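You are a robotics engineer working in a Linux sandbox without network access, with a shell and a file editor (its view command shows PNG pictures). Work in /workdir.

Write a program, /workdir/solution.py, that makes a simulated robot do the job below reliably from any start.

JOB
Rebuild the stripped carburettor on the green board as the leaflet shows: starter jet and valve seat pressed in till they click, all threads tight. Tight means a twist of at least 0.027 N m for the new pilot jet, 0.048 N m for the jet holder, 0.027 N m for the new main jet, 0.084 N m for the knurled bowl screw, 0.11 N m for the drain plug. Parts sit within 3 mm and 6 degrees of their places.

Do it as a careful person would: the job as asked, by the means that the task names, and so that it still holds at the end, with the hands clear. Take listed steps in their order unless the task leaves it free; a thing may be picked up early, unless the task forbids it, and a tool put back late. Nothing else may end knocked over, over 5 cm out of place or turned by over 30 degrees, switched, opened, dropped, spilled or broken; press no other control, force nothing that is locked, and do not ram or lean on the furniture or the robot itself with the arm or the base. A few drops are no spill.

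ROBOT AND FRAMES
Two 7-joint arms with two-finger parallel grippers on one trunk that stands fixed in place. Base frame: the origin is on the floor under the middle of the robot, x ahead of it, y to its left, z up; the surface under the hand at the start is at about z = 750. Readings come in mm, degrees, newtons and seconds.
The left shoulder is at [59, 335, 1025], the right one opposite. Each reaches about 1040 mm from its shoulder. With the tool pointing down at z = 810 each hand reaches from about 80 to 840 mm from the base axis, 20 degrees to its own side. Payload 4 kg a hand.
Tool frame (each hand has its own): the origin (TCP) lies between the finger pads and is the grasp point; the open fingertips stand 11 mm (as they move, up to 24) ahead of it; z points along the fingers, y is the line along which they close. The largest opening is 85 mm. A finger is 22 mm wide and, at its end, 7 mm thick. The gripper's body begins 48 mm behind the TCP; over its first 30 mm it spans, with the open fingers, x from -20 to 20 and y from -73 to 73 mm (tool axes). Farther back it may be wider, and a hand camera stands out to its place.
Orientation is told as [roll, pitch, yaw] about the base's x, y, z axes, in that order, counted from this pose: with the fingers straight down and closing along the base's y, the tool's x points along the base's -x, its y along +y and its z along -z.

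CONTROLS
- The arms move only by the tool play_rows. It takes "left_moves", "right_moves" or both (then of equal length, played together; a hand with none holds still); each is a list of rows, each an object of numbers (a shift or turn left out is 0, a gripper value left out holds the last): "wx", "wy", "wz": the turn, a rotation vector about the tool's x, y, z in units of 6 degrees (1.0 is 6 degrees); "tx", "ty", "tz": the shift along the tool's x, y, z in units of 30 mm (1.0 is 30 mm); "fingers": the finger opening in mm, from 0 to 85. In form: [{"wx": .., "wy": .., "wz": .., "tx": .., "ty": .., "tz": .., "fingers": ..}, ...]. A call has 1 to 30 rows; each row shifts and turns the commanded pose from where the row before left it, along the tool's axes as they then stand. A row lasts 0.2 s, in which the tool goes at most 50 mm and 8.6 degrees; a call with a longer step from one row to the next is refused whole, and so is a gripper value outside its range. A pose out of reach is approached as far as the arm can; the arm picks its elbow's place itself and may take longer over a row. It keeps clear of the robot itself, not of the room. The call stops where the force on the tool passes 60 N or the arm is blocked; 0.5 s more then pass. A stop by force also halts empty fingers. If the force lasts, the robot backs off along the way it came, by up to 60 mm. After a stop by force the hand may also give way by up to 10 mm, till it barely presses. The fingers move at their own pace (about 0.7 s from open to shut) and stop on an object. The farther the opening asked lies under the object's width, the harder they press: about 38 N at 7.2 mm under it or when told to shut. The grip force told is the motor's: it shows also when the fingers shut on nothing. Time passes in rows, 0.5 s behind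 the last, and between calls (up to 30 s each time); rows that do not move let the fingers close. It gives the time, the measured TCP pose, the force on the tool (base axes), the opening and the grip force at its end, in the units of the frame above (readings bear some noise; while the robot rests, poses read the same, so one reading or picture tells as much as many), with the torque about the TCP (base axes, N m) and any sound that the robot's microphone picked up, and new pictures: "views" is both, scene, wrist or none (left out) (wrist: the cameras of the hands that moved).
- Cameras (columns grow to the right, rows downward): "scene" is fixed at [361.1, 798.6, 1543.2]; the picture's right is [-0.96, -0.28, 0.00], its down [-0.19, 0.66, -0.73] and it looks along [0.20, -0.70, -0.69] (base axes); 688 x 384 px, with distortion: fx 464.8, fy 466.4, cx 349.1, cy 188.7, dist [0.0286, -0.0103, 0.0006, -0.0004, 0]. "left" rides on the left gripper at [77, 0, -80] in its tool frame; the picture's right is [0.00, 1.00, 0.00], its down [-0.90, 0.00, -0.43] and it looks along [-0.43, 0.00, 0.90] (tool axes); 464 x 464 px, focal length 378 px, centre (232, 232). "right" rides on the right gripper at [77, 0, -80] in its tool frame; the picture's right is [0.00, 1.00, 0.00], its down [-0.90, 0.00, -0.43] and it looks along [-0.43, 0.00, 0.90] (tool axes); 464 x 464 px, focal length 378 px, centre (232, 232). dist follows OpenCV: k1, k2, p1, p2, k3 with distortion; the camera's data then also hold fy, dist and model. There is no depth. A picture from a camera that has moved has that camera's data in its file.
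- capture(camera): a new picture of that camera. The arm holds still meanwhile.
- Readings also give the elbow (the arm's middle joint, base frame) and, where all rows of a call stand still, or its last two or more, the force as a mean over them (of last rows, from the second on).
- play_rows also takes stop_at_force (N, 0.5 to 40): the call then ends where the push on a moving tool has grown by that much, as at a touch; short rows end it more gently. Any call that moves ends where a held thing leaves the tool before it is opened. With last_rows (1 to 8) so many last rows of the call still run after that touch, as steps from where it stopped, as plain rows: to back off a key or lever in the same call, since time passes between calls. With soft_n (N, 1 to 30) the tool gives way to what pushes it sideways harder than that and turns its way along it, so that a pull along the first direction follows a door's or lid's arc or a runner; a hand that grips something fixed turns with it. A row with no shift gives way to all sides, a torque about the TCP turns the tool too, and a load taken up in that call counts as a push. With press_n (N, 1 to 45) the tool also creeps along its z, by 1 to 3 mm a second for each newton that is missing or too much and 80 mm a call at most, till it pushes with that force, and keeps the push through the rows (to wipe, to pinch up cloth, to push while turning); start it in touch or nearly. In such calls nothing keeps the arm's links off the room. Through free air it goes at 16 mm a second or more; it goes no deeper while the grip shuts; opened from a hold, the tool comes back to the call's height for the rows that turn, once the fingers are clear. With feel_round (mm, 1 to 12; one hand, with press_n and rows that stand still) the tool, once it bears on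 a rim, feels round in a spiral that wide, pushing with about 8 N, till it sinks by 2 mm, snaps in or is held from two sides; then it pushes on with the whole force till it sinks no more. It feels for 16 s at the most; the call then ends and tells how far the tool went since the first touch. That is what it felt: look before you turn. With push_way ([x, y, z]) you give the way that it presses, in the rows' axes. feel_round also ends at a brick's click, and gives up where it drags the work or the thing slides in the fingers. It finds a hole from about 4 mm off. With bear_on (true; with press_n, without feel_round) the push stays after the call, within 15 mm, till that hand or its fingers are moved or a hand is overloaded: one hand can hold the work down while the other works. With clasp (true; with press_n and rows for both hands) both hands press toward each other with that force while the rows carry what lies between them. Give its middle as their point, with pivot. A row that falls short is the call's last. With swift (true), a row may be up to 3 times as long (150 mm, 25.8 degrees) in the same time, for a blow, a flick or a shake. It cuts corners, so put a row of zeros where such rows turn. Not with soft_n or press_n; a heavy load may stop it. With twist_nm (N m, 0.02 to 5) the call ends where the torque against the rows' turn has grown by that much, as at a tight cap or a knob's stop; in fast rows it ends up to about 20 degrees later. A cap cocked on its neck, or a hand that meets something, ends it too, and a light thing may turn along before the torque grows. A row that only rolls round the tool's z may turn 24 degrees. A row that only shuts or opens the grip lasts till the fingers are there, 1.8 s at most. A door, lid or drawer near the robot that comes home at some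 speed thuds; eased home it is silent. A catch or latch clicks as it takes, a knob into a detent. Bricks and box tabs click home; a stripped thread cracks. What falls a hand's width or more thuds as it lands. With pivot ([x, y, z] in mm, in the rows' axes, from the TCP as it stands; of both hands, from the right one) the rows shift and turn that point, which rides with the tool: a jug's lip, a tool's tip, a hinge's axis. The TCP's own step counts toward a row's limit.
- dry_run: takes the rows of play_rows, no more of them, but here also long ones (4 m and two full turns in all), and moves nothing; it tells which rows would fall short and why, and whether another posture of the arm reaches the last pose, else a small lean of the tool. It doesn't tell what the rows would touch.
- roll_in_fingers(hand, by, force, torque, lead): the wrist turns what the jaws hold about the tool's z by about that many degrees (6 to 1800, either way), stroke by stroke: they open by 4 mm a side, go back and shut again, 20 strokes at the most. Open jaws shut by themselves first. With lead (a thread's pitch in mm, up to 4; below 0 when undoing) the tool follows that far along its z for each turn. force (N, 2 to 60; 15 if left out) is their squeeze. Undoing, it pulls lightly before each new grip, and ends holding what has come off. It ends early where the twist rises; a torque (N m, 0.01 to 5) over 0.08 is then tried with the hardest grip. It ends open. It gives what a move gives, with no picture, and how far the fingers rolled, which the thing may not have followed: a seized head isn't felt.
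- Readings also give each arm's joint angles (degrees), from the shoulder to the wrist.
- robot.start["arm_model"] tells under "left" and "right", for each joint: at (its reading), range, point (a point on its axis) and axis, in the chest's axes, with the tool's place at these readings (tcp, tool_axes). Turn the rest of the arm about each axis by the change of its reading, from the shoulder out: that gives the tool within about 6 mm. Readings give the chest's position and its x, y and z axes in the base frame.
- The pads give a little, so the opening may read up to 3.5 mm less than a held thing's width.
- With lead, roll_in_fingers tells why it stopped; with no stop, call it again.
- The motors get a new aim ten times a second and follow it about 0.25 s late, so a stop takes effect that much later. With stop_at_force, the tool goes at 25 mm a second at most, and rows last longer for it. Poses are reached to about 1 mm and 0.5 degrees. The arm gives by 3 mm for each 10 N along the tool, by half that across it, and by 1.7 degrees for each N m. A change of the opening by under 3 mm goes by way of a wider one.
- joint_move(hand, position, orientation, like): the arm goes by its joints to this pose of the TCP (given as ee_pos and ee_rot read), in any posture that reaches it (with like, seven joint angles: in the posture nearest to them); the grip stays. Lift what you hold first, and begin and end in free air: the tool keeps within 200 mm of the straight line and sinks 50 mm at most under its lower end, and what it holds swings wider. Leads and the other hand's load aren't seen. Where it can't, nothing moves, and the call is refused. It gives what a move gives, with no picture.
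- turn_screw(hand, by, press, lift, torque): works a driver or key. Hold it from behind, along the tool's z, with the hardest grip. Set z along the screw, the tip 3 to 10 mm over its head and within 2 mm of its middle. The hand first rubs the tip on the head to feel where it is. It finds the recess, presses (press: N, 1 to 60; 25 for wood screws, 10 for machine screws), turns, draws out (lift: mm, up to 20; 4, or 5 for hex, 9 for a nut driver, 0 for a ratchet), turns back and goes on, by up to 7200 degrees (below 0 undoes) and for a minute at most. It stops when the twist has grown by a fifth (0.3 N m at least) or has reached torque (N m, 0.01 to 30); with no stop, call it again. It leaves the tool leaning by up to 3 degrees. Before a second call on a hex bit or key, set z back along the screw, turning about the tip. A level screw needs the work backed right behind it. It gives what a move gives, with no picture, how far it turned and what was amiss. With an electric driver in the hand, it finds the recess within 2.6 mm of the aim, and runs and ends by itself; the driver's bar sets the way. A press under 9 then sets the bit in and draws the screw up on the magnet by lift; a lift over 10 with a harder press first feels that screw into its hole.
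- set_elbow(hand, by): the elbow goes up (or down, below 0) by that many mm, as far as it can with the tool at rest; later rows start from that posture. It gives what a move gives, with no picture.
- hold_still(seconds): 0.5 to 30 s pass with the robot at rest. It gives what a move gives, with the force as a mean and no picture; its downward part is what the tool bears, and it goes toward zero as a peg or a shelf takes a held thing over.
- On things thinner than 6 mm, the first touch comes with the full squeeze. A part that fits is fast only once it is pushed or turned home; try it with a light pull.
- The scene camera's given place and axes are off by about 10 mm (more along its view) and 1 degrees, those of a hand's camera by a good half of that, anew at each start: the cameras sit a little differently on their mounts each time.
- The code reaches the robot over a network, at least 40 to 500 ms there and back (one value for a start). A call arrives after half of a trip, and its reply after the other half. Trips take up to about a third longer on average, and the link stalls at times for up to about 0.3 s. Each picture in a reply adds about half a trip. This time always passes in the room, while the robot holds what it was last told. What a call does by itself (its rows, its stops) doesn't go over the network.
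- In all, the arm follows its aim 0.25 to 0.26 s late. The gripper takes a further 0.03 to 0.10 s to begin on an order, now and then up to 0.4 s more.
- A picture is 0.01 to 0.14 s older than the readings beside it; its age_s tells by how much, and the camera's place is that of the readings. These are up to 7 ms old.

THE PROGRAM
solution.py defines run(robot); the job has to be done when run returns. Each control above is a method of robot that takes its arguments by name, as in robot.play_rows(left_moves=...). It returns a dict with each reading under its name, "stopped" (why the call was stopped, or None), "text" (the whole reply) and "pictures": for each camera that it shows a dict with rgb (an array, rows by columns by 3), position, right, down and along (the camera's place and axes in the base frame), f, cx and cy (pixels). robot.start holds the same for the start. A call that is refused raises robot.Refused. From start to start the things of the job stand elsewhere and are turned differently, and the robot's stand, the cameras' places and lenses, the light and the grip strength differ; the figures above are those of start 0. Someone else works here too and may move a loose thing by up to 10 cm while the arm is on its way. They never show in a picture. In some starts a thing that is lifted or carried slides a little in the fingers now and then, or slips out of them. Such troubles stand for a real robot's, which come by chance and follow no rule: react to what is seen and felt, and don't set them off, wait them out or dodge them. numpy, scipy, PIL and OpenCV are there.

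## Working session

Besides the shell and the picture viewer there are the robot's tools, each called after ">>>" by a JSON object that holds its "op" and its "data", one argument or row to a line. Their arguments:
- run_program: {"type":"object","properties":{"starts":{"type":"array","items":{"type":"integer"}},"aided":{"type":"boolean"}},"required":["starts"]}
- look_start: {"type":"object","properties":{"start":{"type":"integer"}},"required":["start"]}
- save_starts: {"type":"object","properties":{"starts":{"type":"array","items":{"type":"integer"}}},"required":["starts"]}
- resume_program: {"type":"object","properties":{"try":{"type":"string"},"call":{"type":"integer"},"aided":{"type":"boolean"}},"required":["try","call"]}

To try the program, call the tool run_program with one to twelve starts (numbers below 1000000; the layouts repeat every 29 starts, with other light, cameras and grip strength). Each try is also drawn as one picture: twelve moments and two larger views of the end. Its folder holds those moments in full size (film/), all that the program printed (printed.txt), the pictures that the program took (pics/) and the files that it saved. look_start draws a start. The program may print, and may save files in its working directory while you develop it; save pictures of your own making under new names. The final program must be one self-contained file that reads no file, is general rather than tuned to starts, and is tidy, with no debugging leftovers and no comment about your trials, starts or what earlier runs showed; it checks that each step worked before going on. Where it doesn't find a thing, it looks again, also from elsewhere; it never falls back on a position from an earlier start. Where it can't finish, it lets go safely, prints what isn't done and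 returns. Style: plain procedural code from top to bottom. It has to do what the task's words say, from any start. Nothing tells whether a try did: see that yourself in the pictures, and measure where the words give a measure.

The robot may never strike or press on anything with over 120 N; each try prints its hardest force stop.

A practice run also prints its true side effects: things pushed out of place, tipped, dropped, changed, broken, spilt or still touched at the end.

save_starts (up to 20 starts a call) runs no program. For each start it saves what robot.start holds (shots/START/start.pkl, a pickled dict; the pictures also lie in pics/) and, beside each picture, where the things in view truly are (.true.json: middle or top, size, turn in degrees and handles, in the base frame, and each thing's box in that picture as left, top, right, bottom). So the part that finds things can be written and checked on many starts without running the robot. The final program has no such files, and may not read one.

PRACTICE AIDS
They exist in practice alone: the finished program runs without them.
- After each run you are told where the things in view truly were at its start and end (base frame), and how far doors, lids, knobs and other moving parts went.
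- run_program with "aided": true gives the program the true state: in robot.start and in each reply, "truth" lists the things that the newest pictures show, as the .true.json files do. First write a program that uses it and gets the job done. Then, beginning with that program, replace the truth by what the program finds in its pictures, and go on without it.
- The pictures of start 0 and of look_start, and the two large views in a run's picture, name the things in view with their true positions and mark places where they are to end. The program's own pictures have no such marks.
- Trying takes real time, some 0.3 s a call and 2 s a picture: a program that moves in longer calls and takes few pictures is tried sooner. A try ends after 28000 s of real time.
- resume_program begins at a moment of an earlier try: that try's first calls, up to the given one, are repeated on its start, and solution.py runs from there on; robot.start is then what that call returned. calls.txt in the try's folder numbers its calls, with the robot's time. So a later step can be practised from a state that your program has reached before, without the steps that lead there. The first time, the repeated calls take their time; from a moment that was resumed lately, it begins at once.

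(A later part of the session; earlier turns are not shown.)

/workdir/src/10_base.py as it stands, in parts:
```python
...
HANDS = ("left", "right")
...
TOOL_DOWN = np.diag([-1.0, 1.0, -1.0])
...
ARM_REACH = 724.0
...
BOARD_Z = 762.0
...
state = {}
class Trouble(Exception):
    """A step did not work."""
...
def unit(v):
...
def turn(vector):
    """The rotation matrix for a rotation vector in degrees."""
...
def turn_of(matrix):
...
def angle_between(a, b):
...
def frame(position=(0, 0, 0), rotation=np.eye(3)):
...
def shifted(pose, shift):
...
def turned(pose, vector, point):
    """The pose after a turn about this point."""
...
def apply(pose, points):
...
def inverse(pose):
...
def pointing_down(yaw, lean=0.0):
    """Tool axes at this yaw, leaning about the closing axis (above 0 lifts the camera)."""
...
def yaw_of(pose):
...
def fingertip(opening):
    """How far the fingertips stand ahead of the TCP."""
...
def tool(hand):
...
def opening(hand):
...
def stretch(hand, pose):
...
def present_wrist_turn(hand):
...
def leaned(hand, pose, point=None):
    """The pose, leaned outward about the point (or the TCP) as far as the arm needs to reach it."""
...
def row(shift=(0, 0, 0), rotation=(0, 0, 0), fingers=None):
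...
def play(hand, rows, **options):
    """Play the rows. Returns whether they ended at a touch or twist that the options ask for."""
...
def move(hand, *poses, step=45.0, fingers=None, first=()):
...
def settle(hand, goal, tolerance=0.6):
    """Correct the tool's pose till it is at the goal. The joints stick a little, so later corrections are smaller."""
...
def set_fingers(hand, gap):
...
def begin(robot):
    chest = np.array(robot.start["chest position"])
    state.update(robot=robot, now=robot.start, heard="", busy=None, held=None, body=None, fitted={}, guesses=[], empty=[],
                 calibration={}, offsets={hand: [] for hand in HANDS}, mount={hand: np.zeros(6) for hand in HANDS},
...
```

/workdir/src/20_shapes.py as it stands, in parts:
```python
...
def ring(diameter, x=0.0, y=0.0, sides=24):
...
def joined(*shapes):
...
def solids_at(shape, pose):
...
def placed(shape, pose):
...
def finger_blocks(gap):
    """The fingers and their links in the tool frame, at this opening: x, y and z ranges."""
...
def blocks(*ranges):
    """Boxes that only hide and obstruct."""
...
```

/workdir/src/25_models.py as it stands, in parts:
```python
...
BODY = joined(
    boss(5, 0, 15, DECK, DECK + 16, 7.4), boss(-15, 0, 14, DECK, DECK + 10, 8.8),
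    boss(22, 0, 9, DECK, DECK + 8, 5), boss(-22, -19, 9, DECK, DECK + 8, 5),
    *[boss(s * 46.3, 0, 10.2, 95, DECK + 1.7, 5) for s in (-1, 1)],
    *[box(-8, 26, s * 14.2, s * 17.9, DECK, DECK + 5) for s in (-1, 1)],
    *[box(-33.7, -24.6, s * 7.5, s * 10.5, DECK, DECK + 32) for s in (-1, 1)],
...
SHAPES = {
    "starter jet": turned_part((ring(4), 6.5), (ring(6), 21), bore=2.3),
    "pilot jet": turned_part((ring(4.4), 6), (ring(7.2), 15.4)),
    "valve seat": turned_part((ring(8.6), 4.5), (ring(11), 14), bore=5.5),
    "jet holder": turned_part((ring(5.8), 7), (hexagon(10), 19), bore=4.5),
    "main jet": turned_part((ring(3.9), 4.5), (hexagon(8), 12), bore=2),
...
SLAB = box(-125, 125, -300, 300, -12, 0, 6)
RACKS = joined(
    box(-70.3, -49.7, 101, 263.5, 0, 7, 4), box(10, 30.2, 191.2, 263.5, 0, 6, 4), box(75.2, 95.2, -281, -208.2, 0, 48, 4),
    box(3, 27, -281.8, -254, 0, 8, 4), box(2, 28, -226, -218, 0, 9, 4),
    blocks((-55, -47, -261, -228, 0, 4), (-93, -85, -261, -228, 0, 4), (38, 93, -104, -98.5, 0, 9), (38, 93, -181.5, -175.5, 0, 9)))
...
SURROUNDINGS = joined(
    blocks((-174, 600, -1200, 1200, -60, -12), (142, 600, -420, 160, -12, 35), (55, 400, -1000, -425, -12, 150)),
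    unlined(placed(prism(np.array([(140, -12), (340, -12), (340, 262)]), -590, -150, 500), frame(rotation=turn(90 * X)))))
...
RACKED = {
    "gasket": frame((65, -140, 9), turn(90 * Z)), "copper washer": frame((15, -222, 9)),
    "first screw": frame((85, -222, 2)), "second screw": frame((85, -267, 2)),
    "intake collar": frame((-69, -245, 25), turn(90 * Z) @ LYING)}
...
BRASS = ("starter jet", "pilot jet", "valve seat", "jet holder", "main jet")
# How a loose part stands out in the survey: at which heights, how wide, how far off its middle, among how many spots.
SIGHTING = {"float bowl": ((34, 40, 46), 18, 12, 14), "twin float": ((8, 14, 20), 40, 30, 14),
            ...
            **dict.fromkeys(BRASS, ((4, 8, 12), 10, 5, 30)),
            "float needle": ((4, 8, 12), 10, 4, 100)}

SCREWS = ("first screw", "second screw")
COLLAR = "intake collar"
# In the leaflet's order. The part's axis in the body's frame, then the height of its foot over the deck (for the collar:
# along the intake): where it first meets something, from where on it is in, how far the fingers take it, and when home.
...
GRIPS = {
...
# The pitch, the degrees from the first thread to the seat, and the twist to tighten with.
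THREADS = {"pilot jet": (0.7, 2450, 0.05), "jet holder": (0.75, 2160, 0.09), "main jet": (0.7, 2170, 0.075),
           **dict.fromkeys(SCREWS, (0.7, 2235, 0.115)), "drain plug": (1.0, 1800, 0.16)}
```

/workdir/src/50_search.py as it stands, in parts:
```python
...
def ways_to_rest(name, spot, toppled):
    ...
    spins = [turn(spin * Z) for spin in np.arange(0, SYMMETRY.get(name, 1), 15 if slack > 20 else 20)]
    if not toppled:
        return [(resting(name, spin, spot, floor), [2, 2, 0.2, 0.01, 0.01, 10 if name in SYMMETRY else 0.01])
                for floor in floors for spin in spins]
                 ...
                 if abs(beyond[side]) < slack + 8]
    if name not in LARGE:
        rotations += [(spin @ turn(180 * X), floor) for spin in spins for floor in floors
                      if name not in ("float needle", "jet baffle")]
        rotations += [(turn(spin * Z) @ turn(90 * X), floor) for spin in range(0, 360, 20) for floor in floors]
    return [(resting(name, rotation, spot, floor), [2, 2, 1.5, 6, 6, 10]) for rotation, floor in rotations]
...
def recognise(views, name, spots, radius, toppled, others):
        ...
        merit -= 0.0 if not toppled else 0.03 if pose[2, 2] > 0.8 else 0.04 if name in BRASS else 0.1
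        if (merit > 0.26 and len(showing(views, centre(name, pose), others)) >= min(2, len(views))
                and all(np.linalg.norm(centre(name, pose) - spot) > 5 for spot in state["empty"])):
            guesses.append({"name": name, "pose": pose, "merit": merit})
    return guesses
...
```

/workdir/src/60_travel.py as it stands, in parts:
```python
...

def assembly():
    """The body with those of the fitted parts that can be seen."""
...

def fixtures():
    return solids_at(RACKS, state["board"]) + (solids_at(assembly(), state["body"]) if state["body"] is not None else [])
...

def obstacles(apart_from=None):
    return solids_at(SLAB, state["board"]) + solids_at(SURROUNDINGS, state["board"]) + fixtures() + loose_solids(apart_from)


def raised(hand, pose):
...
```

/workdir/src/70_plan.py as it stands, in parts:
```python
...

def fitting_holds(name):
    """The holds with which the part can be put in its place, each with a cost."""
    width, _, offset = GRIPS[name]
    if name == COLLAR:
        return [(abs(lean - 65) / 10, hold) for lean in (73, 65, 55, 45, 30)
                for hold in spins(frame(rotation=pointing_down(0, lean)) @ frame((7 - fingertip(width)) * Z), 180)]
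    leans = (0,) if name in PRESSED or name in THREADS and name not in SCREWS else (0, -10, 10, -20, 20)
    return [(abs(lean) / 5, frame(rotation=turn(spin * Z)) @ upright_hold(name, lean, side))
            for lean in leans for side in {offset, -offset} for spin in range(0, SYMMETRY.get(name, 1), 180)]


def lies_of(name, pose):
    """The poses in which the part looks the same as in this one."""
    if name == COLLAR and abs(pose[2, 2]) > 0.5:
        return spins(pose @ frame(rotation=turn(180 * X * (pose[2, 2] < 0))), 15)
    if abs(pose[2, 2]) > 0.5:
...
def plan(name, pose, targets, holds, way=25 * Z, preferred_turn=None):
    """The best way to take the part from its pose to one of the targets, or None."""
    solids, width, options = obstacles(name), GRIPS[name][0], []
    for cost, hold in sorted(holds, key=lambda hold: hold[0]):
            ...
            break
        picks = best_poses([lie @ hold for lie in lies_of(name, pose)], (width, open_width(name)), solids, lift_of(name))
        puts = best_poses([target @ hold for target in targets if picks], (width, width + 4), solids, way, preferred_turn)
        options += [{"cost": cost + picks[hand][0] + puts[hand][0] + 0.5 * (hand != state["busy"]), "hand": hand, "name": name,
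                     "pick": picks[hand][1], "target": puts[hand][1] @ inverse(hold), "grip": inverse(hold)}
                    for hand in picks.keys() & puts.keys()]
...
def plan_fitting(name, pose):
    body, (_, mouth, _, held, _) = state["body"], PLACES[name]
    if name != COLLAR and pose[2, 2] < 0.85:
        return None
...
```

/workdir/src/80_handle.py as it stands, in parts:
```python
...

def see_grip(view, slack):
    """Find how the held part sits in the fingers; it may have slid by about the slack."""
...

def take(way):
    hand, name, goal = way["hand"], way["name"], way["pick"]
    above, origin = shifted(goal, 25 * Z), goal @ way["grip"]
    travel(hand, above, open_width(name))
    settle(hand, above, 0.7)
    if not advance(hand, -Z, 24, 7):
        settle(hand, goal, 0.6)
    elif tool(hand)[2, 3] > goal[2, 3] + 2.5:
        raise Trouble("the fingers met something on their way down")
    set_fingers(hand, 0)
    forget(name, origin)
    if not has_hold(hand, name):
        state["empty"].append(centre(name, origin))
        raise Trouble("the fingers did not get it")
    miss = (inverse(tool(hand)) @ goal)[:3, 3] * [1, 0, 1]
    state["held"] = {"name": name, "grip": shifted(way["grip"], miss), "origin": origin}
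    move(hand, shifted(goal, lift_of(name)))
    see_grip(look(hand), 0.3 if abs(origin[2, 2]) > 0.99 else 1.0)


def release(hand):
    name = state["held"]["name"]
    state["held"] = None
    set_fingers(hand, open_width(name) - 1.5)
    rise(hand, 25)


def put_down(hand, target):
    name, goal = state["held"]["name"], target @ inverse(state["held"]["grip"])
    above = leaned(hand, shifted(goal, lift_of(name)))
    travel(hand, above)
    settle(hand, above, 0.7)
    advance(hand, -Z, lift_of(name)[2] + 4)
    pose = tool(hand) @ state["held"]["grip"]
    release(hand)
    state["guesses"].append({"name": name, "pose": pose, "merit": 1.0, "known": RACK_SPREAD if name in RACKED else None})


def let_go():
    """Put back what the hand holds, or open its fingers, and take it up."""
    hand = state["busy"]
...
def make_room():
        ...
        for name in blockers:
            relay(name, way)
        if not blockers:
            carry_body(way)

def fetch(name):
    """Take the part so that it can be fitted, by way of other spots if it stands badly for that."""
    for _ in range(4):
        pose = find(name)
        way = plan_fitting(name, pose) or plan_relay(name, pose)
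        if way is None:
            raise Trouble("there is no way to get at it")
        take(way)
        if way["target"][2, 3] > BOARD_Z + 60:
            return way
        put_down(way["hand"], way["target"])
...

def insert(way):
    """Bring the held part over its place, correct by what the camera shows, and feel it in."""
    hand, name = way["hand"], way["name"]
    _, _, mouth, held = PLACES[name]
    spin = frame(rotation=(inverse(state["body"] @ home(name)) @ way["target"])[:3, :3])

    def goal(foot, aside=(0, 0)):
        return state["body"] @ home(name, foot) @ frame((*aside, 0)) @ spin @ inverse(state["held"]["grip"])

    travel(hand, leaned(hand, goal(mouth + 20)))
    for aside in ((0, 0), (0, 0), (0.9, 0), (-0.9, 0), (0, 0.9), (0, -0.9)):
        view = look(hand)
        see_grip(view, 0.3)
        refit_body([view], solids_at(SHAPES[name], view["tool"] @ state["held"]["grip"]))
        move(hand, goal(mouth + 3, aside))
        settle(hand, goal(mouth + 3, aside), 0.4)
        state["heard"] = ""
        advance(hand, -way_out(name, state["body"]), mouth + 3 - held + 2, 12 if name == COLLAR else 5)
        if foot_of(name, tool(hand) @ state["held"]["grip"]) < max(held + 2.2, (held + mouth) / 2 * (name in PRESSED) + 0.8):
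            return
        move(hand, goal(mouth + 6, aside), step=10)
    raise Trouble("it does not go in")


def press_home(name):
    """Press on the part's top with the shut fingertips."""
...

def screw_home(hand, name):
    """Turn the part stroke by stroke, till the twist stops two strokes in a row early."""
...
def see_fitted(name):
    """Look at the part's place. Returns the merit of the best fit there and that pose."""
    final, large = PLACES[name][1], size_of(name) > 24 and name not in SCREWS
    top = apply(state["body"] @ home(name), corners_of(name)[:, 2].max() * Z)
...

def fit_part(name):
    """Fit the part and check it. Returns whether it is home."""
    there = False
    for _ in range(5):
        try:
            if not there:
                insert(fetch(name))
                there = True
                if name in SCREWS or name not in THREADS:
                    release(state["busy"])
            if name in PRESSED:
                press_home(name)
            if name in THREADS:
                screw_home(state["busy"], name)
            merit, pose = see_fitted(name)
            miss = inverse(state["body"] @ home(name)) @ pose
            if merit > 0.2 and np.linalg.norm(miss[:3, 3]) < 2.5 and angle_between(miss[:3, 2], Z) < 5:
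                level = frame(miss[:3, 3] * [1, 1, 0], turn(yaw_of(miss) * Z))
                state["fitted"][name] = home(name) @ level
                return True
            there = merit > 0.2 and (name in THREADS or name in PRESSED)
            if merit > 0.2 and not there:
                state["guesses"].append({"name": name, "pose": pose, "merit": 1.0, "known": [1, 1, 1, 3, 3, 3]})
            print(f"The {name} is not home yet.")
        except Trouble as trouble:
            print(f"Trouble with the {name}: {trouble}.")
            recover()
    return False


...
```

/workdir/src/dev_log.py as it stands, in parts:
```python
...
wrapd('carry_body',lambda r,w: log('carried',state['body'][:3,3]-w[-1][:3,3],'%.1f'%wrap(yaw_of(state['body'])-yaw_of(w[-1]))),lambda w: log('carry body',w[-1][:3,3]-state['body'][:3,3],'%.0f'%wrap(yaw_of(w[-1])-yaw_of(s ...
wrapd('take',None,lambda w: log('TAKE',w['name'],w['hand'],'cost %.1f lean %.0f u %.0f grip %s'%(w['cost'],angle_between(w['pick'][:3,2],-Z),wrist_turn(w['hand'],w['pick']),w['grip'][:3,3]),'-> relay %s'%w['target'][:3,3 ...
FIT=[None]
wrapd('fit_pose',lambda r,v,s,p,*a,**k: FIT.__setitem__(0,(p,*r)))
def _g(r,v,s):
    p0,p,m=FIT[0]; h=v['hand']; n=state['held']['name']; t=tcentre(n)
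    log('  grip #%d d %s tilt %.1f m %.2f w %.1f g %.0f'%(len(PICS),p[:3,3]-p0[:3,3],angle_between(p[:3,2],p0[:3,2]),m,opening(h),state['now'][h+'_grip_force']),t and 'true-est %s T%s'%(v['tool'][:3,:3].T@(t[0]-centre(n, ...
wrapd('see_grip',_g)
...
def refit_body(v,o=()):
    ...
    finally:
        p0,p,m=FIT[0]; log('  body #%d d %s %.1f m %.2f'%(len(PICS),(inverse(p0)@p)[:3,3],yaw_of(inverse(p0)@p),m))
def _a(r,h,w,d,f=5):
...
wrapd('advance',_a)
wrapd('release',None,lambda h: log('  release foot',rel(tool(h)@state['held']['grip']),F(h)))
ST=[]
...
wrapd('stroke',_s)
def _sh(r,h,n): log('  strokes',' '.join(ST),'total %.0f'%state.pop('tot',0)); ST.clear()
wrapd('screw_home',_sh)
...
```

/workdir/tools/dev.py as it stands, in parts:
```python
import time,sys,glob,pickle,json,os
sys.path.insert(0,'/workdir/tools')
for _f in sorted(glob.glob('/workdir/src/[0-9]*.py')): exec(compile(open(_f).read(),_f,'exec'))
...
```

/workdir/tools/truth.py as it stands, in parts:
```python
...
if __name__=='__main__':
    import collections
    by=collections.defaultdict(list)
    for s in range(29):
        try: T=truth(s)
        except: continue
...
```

```bash
cd /workdir && cat > /tmp/e1.py <<'EOF'
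import sys; sys.path.insert(0,'/workdir/tools')
from ed import *
H='80_handle.py'
fn(H,'see_grip','''
def see_grip(view, spread, slides=(0,)):
    """Find how the held part sits in the fingers: within the spread of where it was taken, or slid down from there."""
    name, taken = state["held"]["name"], state["held"]["taken"]
    if not has_hold(view["hand"], name):
        raise Trouble("it has slipped out of the fingers")
    local = dict(view, nominal=inverse(view["tool"]) @ view["nominal"], mount=None,
                 gripper=solids_at(blocks(*finger_blocks(view["gap"])), np.eye(4)))
    pivot = frame(apply(inverse(taken), (fingertip(view["gap"]) - 4) * Z))
    shape, fits = placed(SHAPES[name], inverse(pivot)), []
    for slide in slides:
        start = shifted(taken @ pivot, -slide * view["tool"][2, :3])
        pose, match = fit_pose([local], shape, start, [*spread, 1, 2, 0.5], (4, 3, 2, 1.5))
        fits.append((match - 0.04 * (slide > 0), pose @ inverse(pivot)))
    match, pose = max(fits, key=lambda fit: fit[0])
    if match > 0.25:
        straight = size_of(name) < 20 and angle_between(pose[:3, 2], taken[:3, 2]) < 4
        state["held"]["grip"] = frame(pose[:3, 3], taken[:3, :3]) if straight else pose
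''')
fn(H,'take','''
def take(way):
    """Go down from above the part, grip it and lift it."""
    hand, name, goal = way["hand"], way["name"], way["pick"]
    origin, up = goal @ way["grip"], unit(way["lift"])
    if not advance(hand, -up, 24, 7):
        settle(hand, goal, 0.6)
    elif (tool(hand) - goal)[:3, 3] @ up > 2.5:
        raise Trouble("the fingers met something on their way down")
    set_fingers(hand, 0)
    forget(name, origin)
    if not has_hold(hand, name):
        state["empty"].append(centre(name, origin))
        raise Trouble("the fingers did not get it")
    view = look(hand)
    grip = shifted(way["grip"], (inverse(view["tool"]) @ goal)[:3, 3] * [1, 0, 1])
    state["held"] = {"name": name, "taken": grip, "grip": grip, "origin": origin}
    see_grip(view, [1, 0.5, 0.3 if abs(goal[2, 2]) > 0.98 else 1.0])
    state["held"]["taken"] = state["held"]["grip"]
    move(hand, shifted(goal, way["lift"]))


def pick_up(name, planner):
    """Find the part and take it by the planner's way. A last look tells whether it was moved in the meantime."""
    doubted = np.zeros((4, 4))
    for _ in range(4):
        pose = find(name)
        way = planner(pose)
        if way is None:
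            raise Trouble(f"there is no way to get at the {name}")
        hand, above = way["hand"], shifted(way["pick"], 25 * unit(way["lift"]))
        travel(hand, above, open_width(name))
        settle(hand, above, 0.7)
        merit, _ = refine([look(hand)], name, pose, [1, 1, 0.3, 1, 1, 1], fixtures() + loose_solids(name))
        if merit > 0.3 or np.linalg.norm((pose - doubted)[:3, 3]) < 3:
            take(way)
            return way
        doubted = pose
    raise Trouble(f"the {name} does not stay in its place")
''')
fn(H,'put_down','''
def put_down(hand, target):
    name, lift = state["held"]["name"], lift_of(state["held"]["name"], target)
    above = leaned(hand, shifted(target @ inverse(state["held"]["grip"]), lift))
    travel(hand, above)
    settle(hand, above, 0.7)
    advance(hand, -unit(lift), np.linalg.norm(lift) + 4)
    pose = target if name in RACKED else tool(hand) @ state["held"]["grip"]
    release(hand)
    state["guesses"].append({"name": name, "pose": pose, "merit": 1.0, "known": RACK_SPREAD if name in RACKED else None})
''')
fn(H,'relay','')
sub(H,'''            relay(name, way)
''','''            relay = pick_up(name, lambda pose: plan_relay(name, pose, way))
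            put_down(relay["hand"], relay["target"])
''')
fn(H,'fetch','''
def fetch(name):
    """Take the part so that it can be fitted, by way of other spots if it stands badly for that."""
    for _ in range(4):
        way = pick_up(name, lambda pose: plan_fitting(name, pose) or plan_relay(name, pose))
        if on_body(way["target"]):
            return way
        put_down(way["hand"], way["target"])
    raise Trouble("it could not be stood up")
''')
fn(H,'foot_of','')
fn(H,'insert','''
def insert(way):
    """Bring the held part over its place, correct by what the camera shows, and feel it in."""
    hand, name, held = way["hand"], way["name"], state["held"]
    _, mouth, inside, lowest, _ = PLACES[name]
    spin = (inverse(state["body"] @ home(name)) @ way["target"])[:3, :3]

    def goal(foot, aside=(0, 0)):
        return state["body"] @ home(name, foot) @ frame((*aside, 0), spin) @ inverse(held["grip"])

    travel(hand, leaned(hand, goal(mouth + 20)))
    for attempt, aside in enumerate([(0, 0)] * 3 + [*ring(1.8, sides=4), *ring(3.2, sides=5)]):
        view = look(hand)
        see_grip(view, [0.3, 0.5, 0.7], (0, 2, 4, 6))
        refit_body([view], solids_at(SHAPES[name], view["tool"] @ held["grip"]))
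        move(hand, goal(mouth + 3, aside))
        settle(hand, goal(mouth + 3, aside), 0.4)
        advance(hand, -way_out(name), mouth + 5 - lowest, 12 if name == COLLAR else 5)
        x, y, foot = (inverse(state["body"] @ home(name, 0)) @ tool(hand) @ held["grip"])[:3, 3]
        if foot < inside and (np.hypot(x, y) < 0.9 or inside < mouth - 1 or attempt > 2):
            return
        move(hand, goal(mouth + 6, aside), step=10)
    raise Trouble("it does not go in")
''')
fn(H,'press_home','''
def press_on(name, force):
    """Press on the part's top with the shut fingertips. Returns whether they met it at the right height."""
    top, solids = state["body"] @ home(name) @ frame(corners_of(name)[:, 2].max() * Z), obstacles(name)
    options = [(cost + abs(x) / 20 + abs(y) / 5 + (hand != state["busy"]), hand, pose)
               for x, y in product((0, -3, 3, -6, 6), (0, -2, 2))
               for hand, (cost, pose) in best_poses([spun @ frame((x, y, fingertip(0) - 0.5), TOOL_DOWN) for spun in spins(top, 15)],
                                                    (0,), solids, 20 * Z).items()]
    if not options:
        raise Trouble(f"there is no room to press on the {name}")
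    _, hand, pose = min(options, key=lambda option: option[0])
    travel(hand, shifted(pose, 20 * Z), 0)
    settle(hand, shifted(pose, 9 * Z), 0.6)
    advance(hand, -Z, 10, 3)
    play(hand, [row()] * 8, press_n=force)
    height = tool(hand)[2, 3] - pose[2, 3]
    rise(hand, 25)
    return -2 < height < 3


def press_home(name):
    """Press the part till it has clicked in, and not popped out since."""
    for force in (8, 14, 22):
        down = press_on(name, force)
        if down and state["heard"].rfind("snap") > state["heard"].rfind("pop"):
            return True
    return down


def press_again():
    """A pop tells that a pressed part has come out of its catch. The valve seat can be pressed through its needle."""
    for _ in range(3):
        if "pop" in state["heard"] and "twin float" not in state["fitted"]:
            state["heard"] = ""
            for name in (name for name in PRESSED if name in state["fitted"]):
                press_on("float needle" if name == "valve seat" and "float needle" in state["fitted"] else name, 12)
    if "pop" in state["heard"]:
        print("A pressed part may have come out of its catch.")
''')
fn(H,'screw_home','''
def screw_home(name):
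    """Turn the part stroke by stroke. Returns whether it is tight: the twist has stopped strokes in a row early."""
    final, (pitch, degrees, twist), offset = PLACES[name][-1], THREADS[name], GRIPS[name][2]
    hand, early, gap = state["busy"], 0, open_width(name) - 1
    if state["held"]:
        pivot, state["held"] = [*map(float, state["held"]["grip"][:2, 3]), 0.0], None
        state["turned"], _ = stroke(hand, name, min(24 if offset else 230, present_wrist_turn(hand) - 12), pivot, None)
    else:
        hand = min(HANDS, key=lambda other: stretch(other, turning_pose(other, name, final)) > ARM_REACH - 4 or 0.5 * (other != hand))
        travel(hand, leaned(hand, shifted(turning_pose(hand, name, final), 25 * Z)), gap)
        move(hand, turning_pose(hand, name, final + 5))
    tight, most = False, max(state["turned"], degrees) + 900
    while not tight and state["turned"] < most:
        to_go = degrees - state["turned"]
        pose, axis = turning_pose(hand, name, final + max(pitch * to_go / 360 - 0.5, 0.4)), (state["body"] @ home(name))[:3, 3]
        limit = twist if to_go > -300 else 0.75 * twist
        if offset:
            move(hand, pose, turned(pose, 33 * Z, axis), first=[row(fingers=gap)])
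            settle(hand, turned(pose, 33 * Z, axis), 0.8)
            pivot = [*map(float, apply(inverse(pose), axis)[:2]), 0.0]
            done, stopped = stroke(hand, name, 66, pivot, limit if to_go < 350 else None)
        else:
            back = 60 * max((345 - present_wrist_turn(hand)) // 60, 0)
            lean = turn_of(tool(hand)[:3, :3].T @ pointing_down(yaw_of(tool(hand))))
            count = int(np.ceil(back / 23.5))
            play(hand, [row(fingers=gap), row(apply(inverse(tool(hand)), pose[:3, 3]), lean)]
                 + [row(rotation=-back / max(count, 1) * Z)] * count)
            done, stopped = stroke(hand, name, min(300, present_wrist_turn(hand) - 12), None, limit)
        if opening(hand) < GRIPS[name][0] / 2:
            break
        state["turned"] += done
        early = (early + 1 if done < 50 else 1) if stopped else 0
        tight = early >= (2 if to_go - done < 100 else 5)
    set_fingers(hand, gap)
    rise(hand, 25)
    return tight
''')
sub(H,'final, large = PLACES[name][1],','final, large = PLACES[name][-1],')
fn(H,'fit_part','''
def fit_part(name):
    """Fit the part and check it. Returns whether it is home."""
    there, state["heard"] = False, ""
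    for _ in range(5):
        try:
            if not there:
                insert(fetch(name))
                there, state["turned"] = True, 0.0
                if name in SCREWS or name not in THREADS:
                    release(state["busy"])
            firm = press_home(name) if name in PRESSED else screw_home(name) if name in THREADS else True
            merit, pose = see_fitted(name)
            miss = inverse(state["body"] @ home(name)) @ pose
            if firm and merit > 0.2 and np.linalg.norm(miss[:3, 3]) < 2.5 and angle_between(miss[:3, 2], Z) < 5:
                state["fitted"][name] = home(name) @ frame(miss[:3, 3] * [1, 1, 0], turn(yaw_of(miss) * Z))
                press_again()
                return True
            there = merit > 0.2 and (name in THREADS or name in PRESSED)
            if merit > 0.2 and not there:
                state["guesses"].append({"name": name, "pose": pose, "merit": 1.0, "known": [1, 1, 1, 3, 3, 3]})
            print(f"The {name} is not home yet.")
        except Trouble as trouble:
            print(f"Trouble with the {name}: {trouble}.")
            recover()
            if name in state["fitted"]:
                return True
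    return False
''')
T='60_travel.py'
fn(T,'assembly','''
def assembly(apart_from=None):
    """The body with those of the fitted parts that can be seen."""
    names = list(state["fitted"])
    names = names[names.index("float bowl"):] if "float bowl" in names else names
    return joined(BODY, *[placed(SHAPES[name], state["fitted"][name]) for name in names if name != apart_from])
''')
fn(T,'fixtures','''
def fixtures(apart_from=None):
    body = solids_at(assembly(apart_from), state["body"]) if state["body"] is not None else []
    return solids_at(RACKS, state["board"]) + body
''')
fn(T,'obstacles','''
def obstacles(apart_from=None):
    return solids_at(joined(SLAB, SURROUNDINGS), state["board"]) + fixtures(apart_from) + loose_solids(apart_from)
''')
P='70_plan.py'
fn(P,'lift_of','''
def on_body(pose):
    return pose[2, 3] > BOARD_Z + 60


def lift_of(name, pose):
    return (60 if name in SCREWS else 25) * (way_out(name) if on_body(pose) else Z)
''')
sub(P,'solids, width, options = obstacles(name), GRIPS[name][0], []','solids, width, lift, options = obstacles(name), GRIPS[name][0], lift_of(name, pose), []')
sub(P,'solids, lift_of(name))','solids, lift)')
sub(P,'"grip": inverse(hold)}','"grip": inverse(hold), "lift": lift}')
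sub(P,'''    if name != COLLAR and pose[2, 2] < 0.85:''','''    if name not in RACKED and pose[2, 2] < 0.85:''')
fn(P,'fitting_holds','''
def fitting_holds(name):
    """The holds with which the part can be put in its place, each with a cost."""
    width, point, offset = GRIPS[name]
    if name == COLLAR:
        return [(abs(lean - 65) / 10 + (7 - depth) / 2, hold) for depth, lean in product((7, -2), (73, 65, 55, 45, 30))
                for hold in spins(frame(rotation=pointing_down(0, lean)) @ frame((depth - fingertip(width)) * Z), 180)]
    leans = (0,) if name in PRESSED or name in THREADS and name not in SCREWS else (0, -10, 10, -20, 20)
    holds = [(abs(lean) / 5, upright_hold(name, lean, side)) for lean in leans for side in {offset, -offset}]
    if name in SCREWS:
        holds += [(lean / 5, hold) for lean in (45, 55, 65) for hold in spins(sideways_hold(name, lean, 47), 180)]
    if point[2] < 0:
        holds.append((9, upright_hold(name, 0, 0, 0.5 - point[2])))
    return [(cost, frame(rotation=turn(spin * Z)) @ hold) for cost, hold in holds for spin in range(0, SYMMETRY.get(name, 1), 180)]
''')
S='50_search.py'
sub(S,'''        if (merit > 0.26 and len(showing(views, centre(name, pose), others)) >= min(2, len(views))
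                and all(np.linalg.norm(centre(name, pose) - spot) > 5 for spot in state["empty"])):
''','''        merit -= 0.15 * sum(np.linalg.norm(centre(name, pose) - spot) < 5 for spot in state["empty"])
        if merit > 0.26 and len(showing(views, centre(name, pose), others)) >= min(2, len(views)):
''')
sub(S,'''    if name not in LARGE:
        rotations += [(spin @ turn(180 * X), floor) for spin in spins for floor in floors
                      if name not in ("float needle", "jet baffle")]
''','''    if name not in (*LARGE, "gasket", "copper washer"):
        rotations += [(spin @ turn(180 * X), floor) for spin in spins for floor in floors if name in (*BRASS, "drain plug")]
''')
sub(S,'''    if not toppled:
        return [(resting(name, spin, spot, floor)''','''    if not toppled and name not in SCREWS:
        return [(resting(name, spin, spot, floor)''')
M='25_models.py'
sub(M,'''# How a loose part stands''','''SCREWS = ("first screw", "second screw")
COLLAR = "intake collar"
# How a loose part stands''')
sub(M,'''            "float needle": ((4, 8, 12), 10, 4, 100)}

SCREWS = ("first screw", "second screw")
COLLAR = "intake collar"
''','''            **dict.fromkeys(SCREWS, ((4, 8, 12), 10, 30, 30)),
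            "float needle": ((4, 8, 12), 10, 4, 100), "copper washer": ((1,), 20, 8, 35),
            "gasket": ((1,), 12, 50, 30), COLLAR: ((8, 14, 20), 40, 30, 14)}

''')
sub(M,'"pilot jet": (0.7, 2450, 0.05)','"pilot jet": (0.7, 2200, 0.05)')
sub('10_base.py','held=None, body=None,','held=None, turned=0.0, body=None,')
D='dev_log.py'
sub(D,"def _g(r,v,s):\n    p0,p,m=FIT[0]; h=v['hand']; n=state['held']['name']; t=tcentre(n)",
 "def _g(r,v,*s):\n    p0,p=state['held']['taken'],state['held']['grip']; m=' '.join('%.2f'%f[2] for f in FIT[-(4 if len(s)>1 else 1):]); h=v['hand']; n=state['held']['name']; t=tcentre(n)")
sub(D,"tilt %.1f m %.2f w %.1f","tilt %.1f m %s w %.1f")
sub(D,"FIT=[None]\nwrapd('fit_pose',lambda r,v,s,p,*a,**k: FIT.__setitem__(0,(p,*r)))","import collections\nFITS=collections.deque(maxlen=4); FIT=[]\ndef _fp(r,v,s,p,*a,**k): FITS.append((p,*r)); FIT[:]=FITS\nwrapd('fit_pose',_fp)")
sub(D,"p0,p,m=FIT[0]; log('  body #%d d %s %.1f m %.2f'%(len(PICS),(inverse(p0)@p)[:3,3],yaw_of(inverse(p0)@p),m))",
 "p0,p=FIT[-1][0],state['body']; log('  body #%d d %s %.1f m %.2f %.2f'%(len(PICS),(inverse(p0)@p)[:3,3],yaw_of(inverse(p0)@p),FIT[-2][2],FIT[-1][2]))")
sub(D,"def _sh(r,h,n): log('  strokes',","def _sh(r,n): log('  strokes',r,")
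sub(D,"wrapd('release',","wrapd('press_on',lambda r,n,f: log('  pressed',n,f,r,PH[0]))\nPH=[None]\nwrapd('play',lambda r,h,rows,**o: 'press_n' in o and PH.__setitem__(0,(rel(tool(h)@frame(fingertip(0)*Z)),F(h))))\nLM=[0]\nwrapd('refine',lambda r,*a: LM.__setitem__(0,r[0]))\nwrapd('release',")
sub(D,"log('TAKE',w['name'],w['hand'],","log('TAKE',w['name'],w['hand'],'hover %.2f'%LM[0],")
EOF
python3 /tmp/e1.py && ./mk dev_log && sed -i "s/workable(state\['body'\])/workable(state['body'],4)/" /tmp/q.py && cat /tmp/p.py | head -40; nproc; cat tools/dev.py
```

```text
exec(open('/workdir/tools/data.py').read())
import pickle
def setup(l):
    V,S,T=calibrated(l); G,Bp=pickle.load(open(f'/tmp/F{l}.pkl','rb'))
    state['body']=Bp; state['guesses']=[]
    for n in SIGHTING:
        t=T[n]; c=np.array(t['centre'],float)
        R=sorted([g for g in G if g['name']==n and np.linalg.norm(centre(n,g['pose'])-c)<5],key=lambda g:-g['merit'])
        if R and t['tilt']>3: p=R[0]['pose']
        elif R and R[0]['pose'][2,2]>.99: p=R[0]['pose']
        else: p=resting(n,np.eye(3),c,762 if t['foot_top_z'][0]>756 else 750)
        state['guesses'].append(dict(name=n,pose=p,merit=1))
    for n,p in RACKED.items(): state['guesses'].append(dict(name=n,pose=state['board']@p,merit=1))
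    return T
if __name__=='__main__':
  for l in eval(sys.argv[1]):
    T=setup(l); out=[]; t0=time.time()
    for n in PLACES:
        g=likeliest(state['guesses']).get(n)
        p=plan_fitting(n,g['pose']) if g else None
        out.append('%s:%s'%(n.replace('float ','').replace('jet ','')[:3],'%s%.1f'%(p['hand'][0],p['cost']) if p else '-----'))
        state['guesses']=[x for x in state['guesses'] if x['name']!=n]; state['fitted'][n]=home(n)
    print(l,' '.join(out),'%.0fs'%(time.time()-t0),flush=True)
2
import time,sys,glob,pickle,json,os
sys.path.insert(0,'/workdir/tools')
for _f in sorted(glob.glob('/workdir/src/[0-9]*.py')): exec(compile(open(_f).read(),_f,'exec'))
from vw import tile
from truth import truth
np.set_printoptions(suppress=True,precision=2,linewidth=200)
class FakeRobot:
    def __init__(s,n): s.start=pickle.load(open(f'/workdir/shots/{n%29}/start.pkl','rb'))
def fake(n=0): begin(FakeRobot(n))
def load(path):
    P=pickle.load(open(path,'rb'))
    for h in HANDS: state['offsets'][h]=[]
    for rep in range(2):
        V=[dict(make_view(p,p['hand'],p['tool'] if 'tool' in p else frame(*p['tcp']),p['w']),name=p.get('name')) for p in P]
    return V
def draw(view,items,centre=None,half=40,s=5,others=(),text=None):
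    if centre is None:
        centre=apply(items[0][1],np.vstack([b['corners'] for b in items[0][0]['solids']]).mean(0))
    c=project(view,centre) if len(centre)==3 else np.array(centre,float)
    M=np.array([[s,0,(half-c[0])*s],[0,s,(half-c[1])*s]],float)
    im=cv2.warpAffine((view['rgb'][...,::-1]*255).astype(np.uint8),M,(int(2*half*s),)*2,flags=cv2.INTER_CUBIC)
    for shape,pose in items:
        e=shown_edges(view,shape,pose,others)
        for q in project(view,apply(pose,e[:,:3])):
            cv2.circle(im,tuple(int(v*16) for v in (M@np.r_[q,1])),14,(255,0,255),-1,cv2.LINE_AA,4)
    if text: cv2.putText(im,text,(2,14),0,.45,(0,255,255))
    return im
def mounts0():
    fake(0); state['mount']['left']=np.array([2.3,2.8,-0.1,0.27,-0.43,-0.06]); state['mount']['right']=np.array([5.2,1.1,-2.4,0.27,0.11,-0.2])
def opt(name,f,d,vs,pose,spread=[2,2,1,.01,.01,10],steps=(1,.5,.25),first=(8,5,3,2,1.5),reach=(1.5,)):
    d=np.array(d,float)
    pose,m=fit_pose(vs,f(d),pose,spread,first)
    for step in steps:
      for rep in range(2):
        for k in range(len(d)):
            for s in(-step,step):
                d2=d.copy(); d2[k]+=s
                p2,m2=fit_pose(vs,f(d2),pose,spread,reach)
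                if m2>m+3e-4: d,pose,m=d2,p2,m2
    print(name,d,pose[:3,3],yaw_of(pose),angle_between(pose[:3,2],Z),round(m,2))
    return d,pose
def fitdims(name,f,d,vs,pose,spread,dspread,reaches=(8,5,3,2,1.5,1.5)):
    vs=[v for v in vs if len(shown_edges(v,f(np.array(d,float)),pose))>12]
    """Gauss-Newton on dimensions and pose; edge rows must keep their count under small changes"""
    d=np.array(d,float); d0=d.copy(); ch=np.zeros(6); sp=np.r_[spread,dspread]
    for reach in reaches:
        sh=f(d); sh['edges']=np.c_[sh['edges'],np.arange(len(sh['edges']))]; P=nudged(pose,ch)
        F=[]
        for v in vs:
            e=shown_edges(v,sh,P); F.append((e[:,14].astype(int),e[:,13],*find_edges(v,e,P,reach)))
        def miss(E,P): return np.concatenate([((project(v,apply(P,E[q[0],:3]))-q[2])*q[3]).sum(1) for v,q in zip(vs,F)])
        m=miss(sh['edges'],P); J=[(miss(sh['edges'],nudged(pose,ch+c))-m)/.01 for c in .01*np.eye(6)]
        for k in range(len(d)):
            for s in(1e-4,-1e-4):
                E=f(d+s*np.eye(len(d))[k])['edges']
                if len(E)==len(sh['edges']) and abs(E[:,:3]-sh['edges'][:,:3]).max()<.01: J.append((miss(E,P)-m)/s); break
            else: J.append(0*m); print('stuck',k)
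        J=np.array(J).T; L=np.concatenate([q[1] for q in F]); S=np.concatenate([q[4] for q in F]); x=np.zeros(len(sp))
        for _ in range(4):
            w=np.sqrt(L)*S/(1+((m+J@x)/(reach/3))**2)
            x=np.linalg.solve(J.T*w@J+np.diag(sp**-2.),-np.r_[ch,d-d0]*sp**-2.-J.T@(w*m))
        ch+=x[:6]; d+=x[6:]
    P=nudged(pose,ch); print(name,d,P[:3,3],'yaw %.1f tilt %.1f'%(yaw_of(P),angle_between(P[:3,2],Z)),'match %.2f'%fit_pose(vs,f(d),P,spread,(1.5,))[1])
    return d,P
def run_views(d):
    d=sorted(glob.glob(f'/workdir/runs/*_start{d}'))[-1] if isinstance(d,int) else '/workdir/runs/'+d
    D=pickle.load(open(d+'/data.pkl','rb')); fake(0); P=D['pics']
    chest=np.array(D['start']['chest position']); state['shoulder']={h:chest+[59.,335.*SIDE[h],0] for h in HANDS}
    for p in P: p['rgb']=cv2.imdecode(p['png'],1)
    for rep in range(2): V=[dict(make_view(p,p['hand'],p['tool'],p['w']),p=p) for p in P]
    return [None]+V
def at(v):
    p=v['p']; state.update(body=p['body'],board=p['board'],mount=p['mount'],held=p['held'],fitted=p['fitted'],guesses=list(p['guesses'])); return v
```

```bash
cd /workdir && export OMP_NUM_THREADS=1 OPENBLAS_NUM_THREADS=1 && (python3 /tmp/q.py "range(0,29,2)" > /tmp/qa.txt 2>&1 &) ; cat > /tmp/g.py <<'EOF'
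exec(open('/workdir/tools/dev.py').read())
has_hold=lambda h,n: True
TN={'washed float bowl':'float bowl','new pilot jet':'pilot jet','float valve seat':'valve seat','new main jet':'main jet','bowl gasket':'gasket','float bowl':'clutter'}
for d in sys.argv[1:]:
    V=run_views(d); cur=None; print('==',d)
    for i,v in enumerate(V):
        if v is None or not v['p']['held']: cur=None; continue
        at(v); n=state['held']['name']
        t=v['p']['truth']; t={TN.get(x['name'],x['name']):x for x in (t['things'] if isinstance(t,dict) else t or [])}.get(n)
        if cur is None:
            cur=dict(state['held']); cur['taken']=cur['grip']; state['held']=cur; p0=cur['grip']
            see_grip(v,[1,.5,.3]); cur['taken']=cur['grip']
        else:
            state['held']=cur; see_grip(v,[.3,.5,.7],(0,2,4,6))
        g=cur['grip']
        print(i,n,(g-p0)[:3,3],'tilt %.1f'%angle_between(g[:3,2],p0[:3,2]),t and v['tool'][:3,:3].T@(np.array(t['centre'])-centre(n,v['tool']@g)))
EOF
python3 /tmp/g.py 027_start297 027_start317 026_start232; python3 /tmp/q.py "range(1,29,2)" > /tmp/qb.txt 2>&1; sleep 20; cat /tmp/qa.txt /tmp/qb.txt | sort -n
```

```text
== 027_start297
47 twin float [-0.59  0.01  0.27] tilt 1.8 [ 0.01 -0.26  0.58]
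48 twin float [-0.49 -0.02  0.21] tilt 1.7 [ 0.83 -0.37  0.67]
49 twin float [-0.54 -0.04  0.23] tilt 1.7 [0.67 0.11 0.34]
54 gasket [-1.09  0.24  0.57] tilt 0.6 [ 0.04 -0.16 -1.  ]
55 gasket [-0.89 -0.24  0.73] tilt 0.7 [ 0.48  0.35 -0.68]
60 float bowl [-0.35  0.    0.42] tilt 0.2 [ 0.33 -0.2  -0.64]
61 float bowl [-0.35  0.17  0.44] tilt 0.5 [ 0.61  0.21 -0.21]
66 first screw [-1.08  0.63  0.01] tilt 1.5 None
67 first screw [-1.75  0.59 -0.07] tilt 2.2 None
68 first screw [-1.65  0.48 -0.1 ] tilt 2.1 None
69 first screw [-1.71  0.41 -0.05] tilt 2.1 None
70 first screw [-1.1   0.21 -0.11] tilt 1.5 None
71 first screw [-1.32  1.07 -0.08] tilt 2.0 None
72 first screw [-0.7   0.15 -0.12] tilt 1.1 None
== 027_start317
21 twin float [-1.19 -0.   -0.43] tilt 2.1 [ 0.35 -0.4   1.51]
22 twin float [-1.18  0.08 -0.36] tilt 2.5 [0.58 0.03 0.74]
27 gasket [-0.13 -0.24  0.69] tilt 0.7 [ 0.6   0.63 -1.46]
28 gasket [-0.39 -0.1   0.98] tilt 1.1 [ 0.35  0.57 -1.04]
33 float bowl [-0.02  0.11 -0.3 ] tilt 0.3 [ 0.64 -0.15 -0.56]
34 float bowl [-0.17  0.14 -0.33] tilt 0.4 [0.65 0.6  0.31]
39 first screw [-2.39 -0.01  0.12] tilt 2.7 None
40 first screw [-2.88  0.07  0.28] tilt 3.1 None
45 second screw [ 0.3  -0.48  0.21] tilt 0.4 None
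46 second screw [ 1.35 -0.38  0.58] tilt 1.4 None
47 second screw [-0.38 -0.36  0.22] tilt 0.8 None
52 copper washer [ 0.27 -0.01  0.13] tilt 0.0 [-0.22 -0.62  0.05]
53 copper washer [ 0.19 -0.06  0.19] tilt 0.0 [ 0.02 -0.11 -0.17]
58 drain plug [-0.46  0.27  0.11] tilt 0.0 [ 0.78 -0.49 -0.54]
59 drain plug [-0.88  0.02  3.15] tilt 0.0 [ 0.72 -0.6  -1.1 ]
60 drain plug [-0.38  0.02  1.94] tilt 0.0 [ 0.75 -0.2   0.15]
61 drain plug [-0.55  0.02  2.59] tilt 0.0 [ 0.19  0.35 -1.02]
62 drain plug [-0.53 -0.    2.58] tilt 0.0 [ 0.46  0.13 -1.12]
63 drain plug [-0.55  0.    2.59] tilt 0.0 [ 0.77 -0.34 -1.3 ]
64 drain plug [-0.53 -0.02  2.58] tilt 0.0 [ 1.14  0.12 -0.78]
69 drain plug [-0.47  0.08  0.13] tilt 0.0 [ 0.38 -0.1  -0.74]
70 drain plug [-0.52 -0.09  0.79] tilt 0.0 [ 0.71  0.27 -0.54]
75 intake collar [-0.26  0.16 -0.05] tilt 0.4 [ 0.23 -0.61 -0.76]
76 intake collar [-0.28 -0.06 -0.05] tilt 0.4 [ 0.34 -0.35 -0.88]
== 026_start232
21 starter jet [0.26 0.05 0.06] tilt 0.0 [-0.06  0.31 -0.08]
22 starter jet [ 0.11 -0.06  0.23] tilt 0.0 [ 0.62 -0.02 -0.59]
27 pilot jet [-0.03 -0.08 -0.03] tilt 0.0 [ 0.37 -0.16  0.42]
28 pilot jet [ 0.18 -0.04  0.04] tilt 0.0 [0.09 0.39 0.46]
33 valve seat [-0.92  0.08  0.24] tilt 0.0 [ 1.49 -0.61 -0.73]
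34 valve seat [-0.7   0.38  1.38] tilt 0.0 [ 0.25 -0.39 -2.4 ]
39 jet holder [-0.46 -0.12  0.03] tilt 0.0 [ 0.1  -0.34  0.3 ]
40 jet holder [-0.63 -0.05  0.34] tilt 0.0 [ 0.68  0.79 -0.99]
45 main jet [-0.37  0.02 -0.01] tilt 0.0 [-0.04  0.47 -0.12]
46 main jet [-0.42  0.49  0.04] tilt 0.0 [ 0.21 -0.01 -0.23]
51 float needle [-0.84  0.02 -0.02] tilt 0.0 [-0.31 -0.45 -0.36]
52 float needle [-0.67 -0.06  0.08] tilt 0.0 [ 0.18 -0.21 -0.33]
57 jet baffle [-0.15  0.07  0.15] tilt 0.0 [ 0.11 -0.41 -0.38]
58 jet baffle [-0.19  0.05  0.33] tilt 0.0 [-0.07  0.27 -0.7 ]
59 jet baffle [-0.17  0.15  0.22] tilt 0.0 [ 0.3   0.3  -0.71]
    T=setup(l); out=[]; t0=time.time()
    T=setup(l); out=[]; t0=time.time()
  File "/tmp/q.py", line 8, in <module>
  File "/tmp/q.py", line 8, in <module>
  File "<string>", line 7, in setup
  File "<string>", line 7, in setup
KeyError: 'first screw'
KeyError: 'first screw'
Traceback (most recent call last):
Traceback (most recent call last):
```

```bash
cd /workdir && export OMP_NUM_THREADS=1 OPENBLAS_NUM_THREADS=1 && sed -i "s/for n in SIGHTING:/for n in [n for n in SIGHTING if n not in RACKED]:/" /tmp/p.py && (python3 /tmp/q.py "range(0,29,2)" > /tmp/qa.txt 2>&1 &) ; (python3 /tmp/q.py "range(1,29,2)" > /tmp/qb.txt 2>&1 &) ; cat > /tmp/g2.py <<'EOF'
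exec(open('/workdir/tools/dev.py').read())
has_hold=lambda h,n: True
V=run_views('027_start297'); cur=None; ims=[]
for i in (66,67,68,69,70,71,72):
    v=V[i]; at(v); n=state['held']['name']
    if cur is None:
        cur=dict(state['held']); cur['taken']=cur['grip']; state['held']=cur
        see_grip(v,[1,.5,.3]); cur['taken']=cur['grip']
    else:
        state['held']=cur; see_grip(v,[.3,.5,.7],(0,2,4,6))
    P=v['tool']@cur['grip']
    if i in (66,67,69,72):
        ims.append(draw(v,[(SHAPES[n],P),(assembly(),state['body'])],apply(P,15*Z),half=50,s=5,text=str(i)))
        ims.append(draw(v,[],apply(P,15*Z),half=50,s=5,text=str(i)))
cv2.imwrite('/tmp/a.png',np.vstack([np.hstack(ims[0::2]),np.hstack(ims[1::2])]))
EOF
python3 /tmp/g2.py
```

```text
(no output)
```

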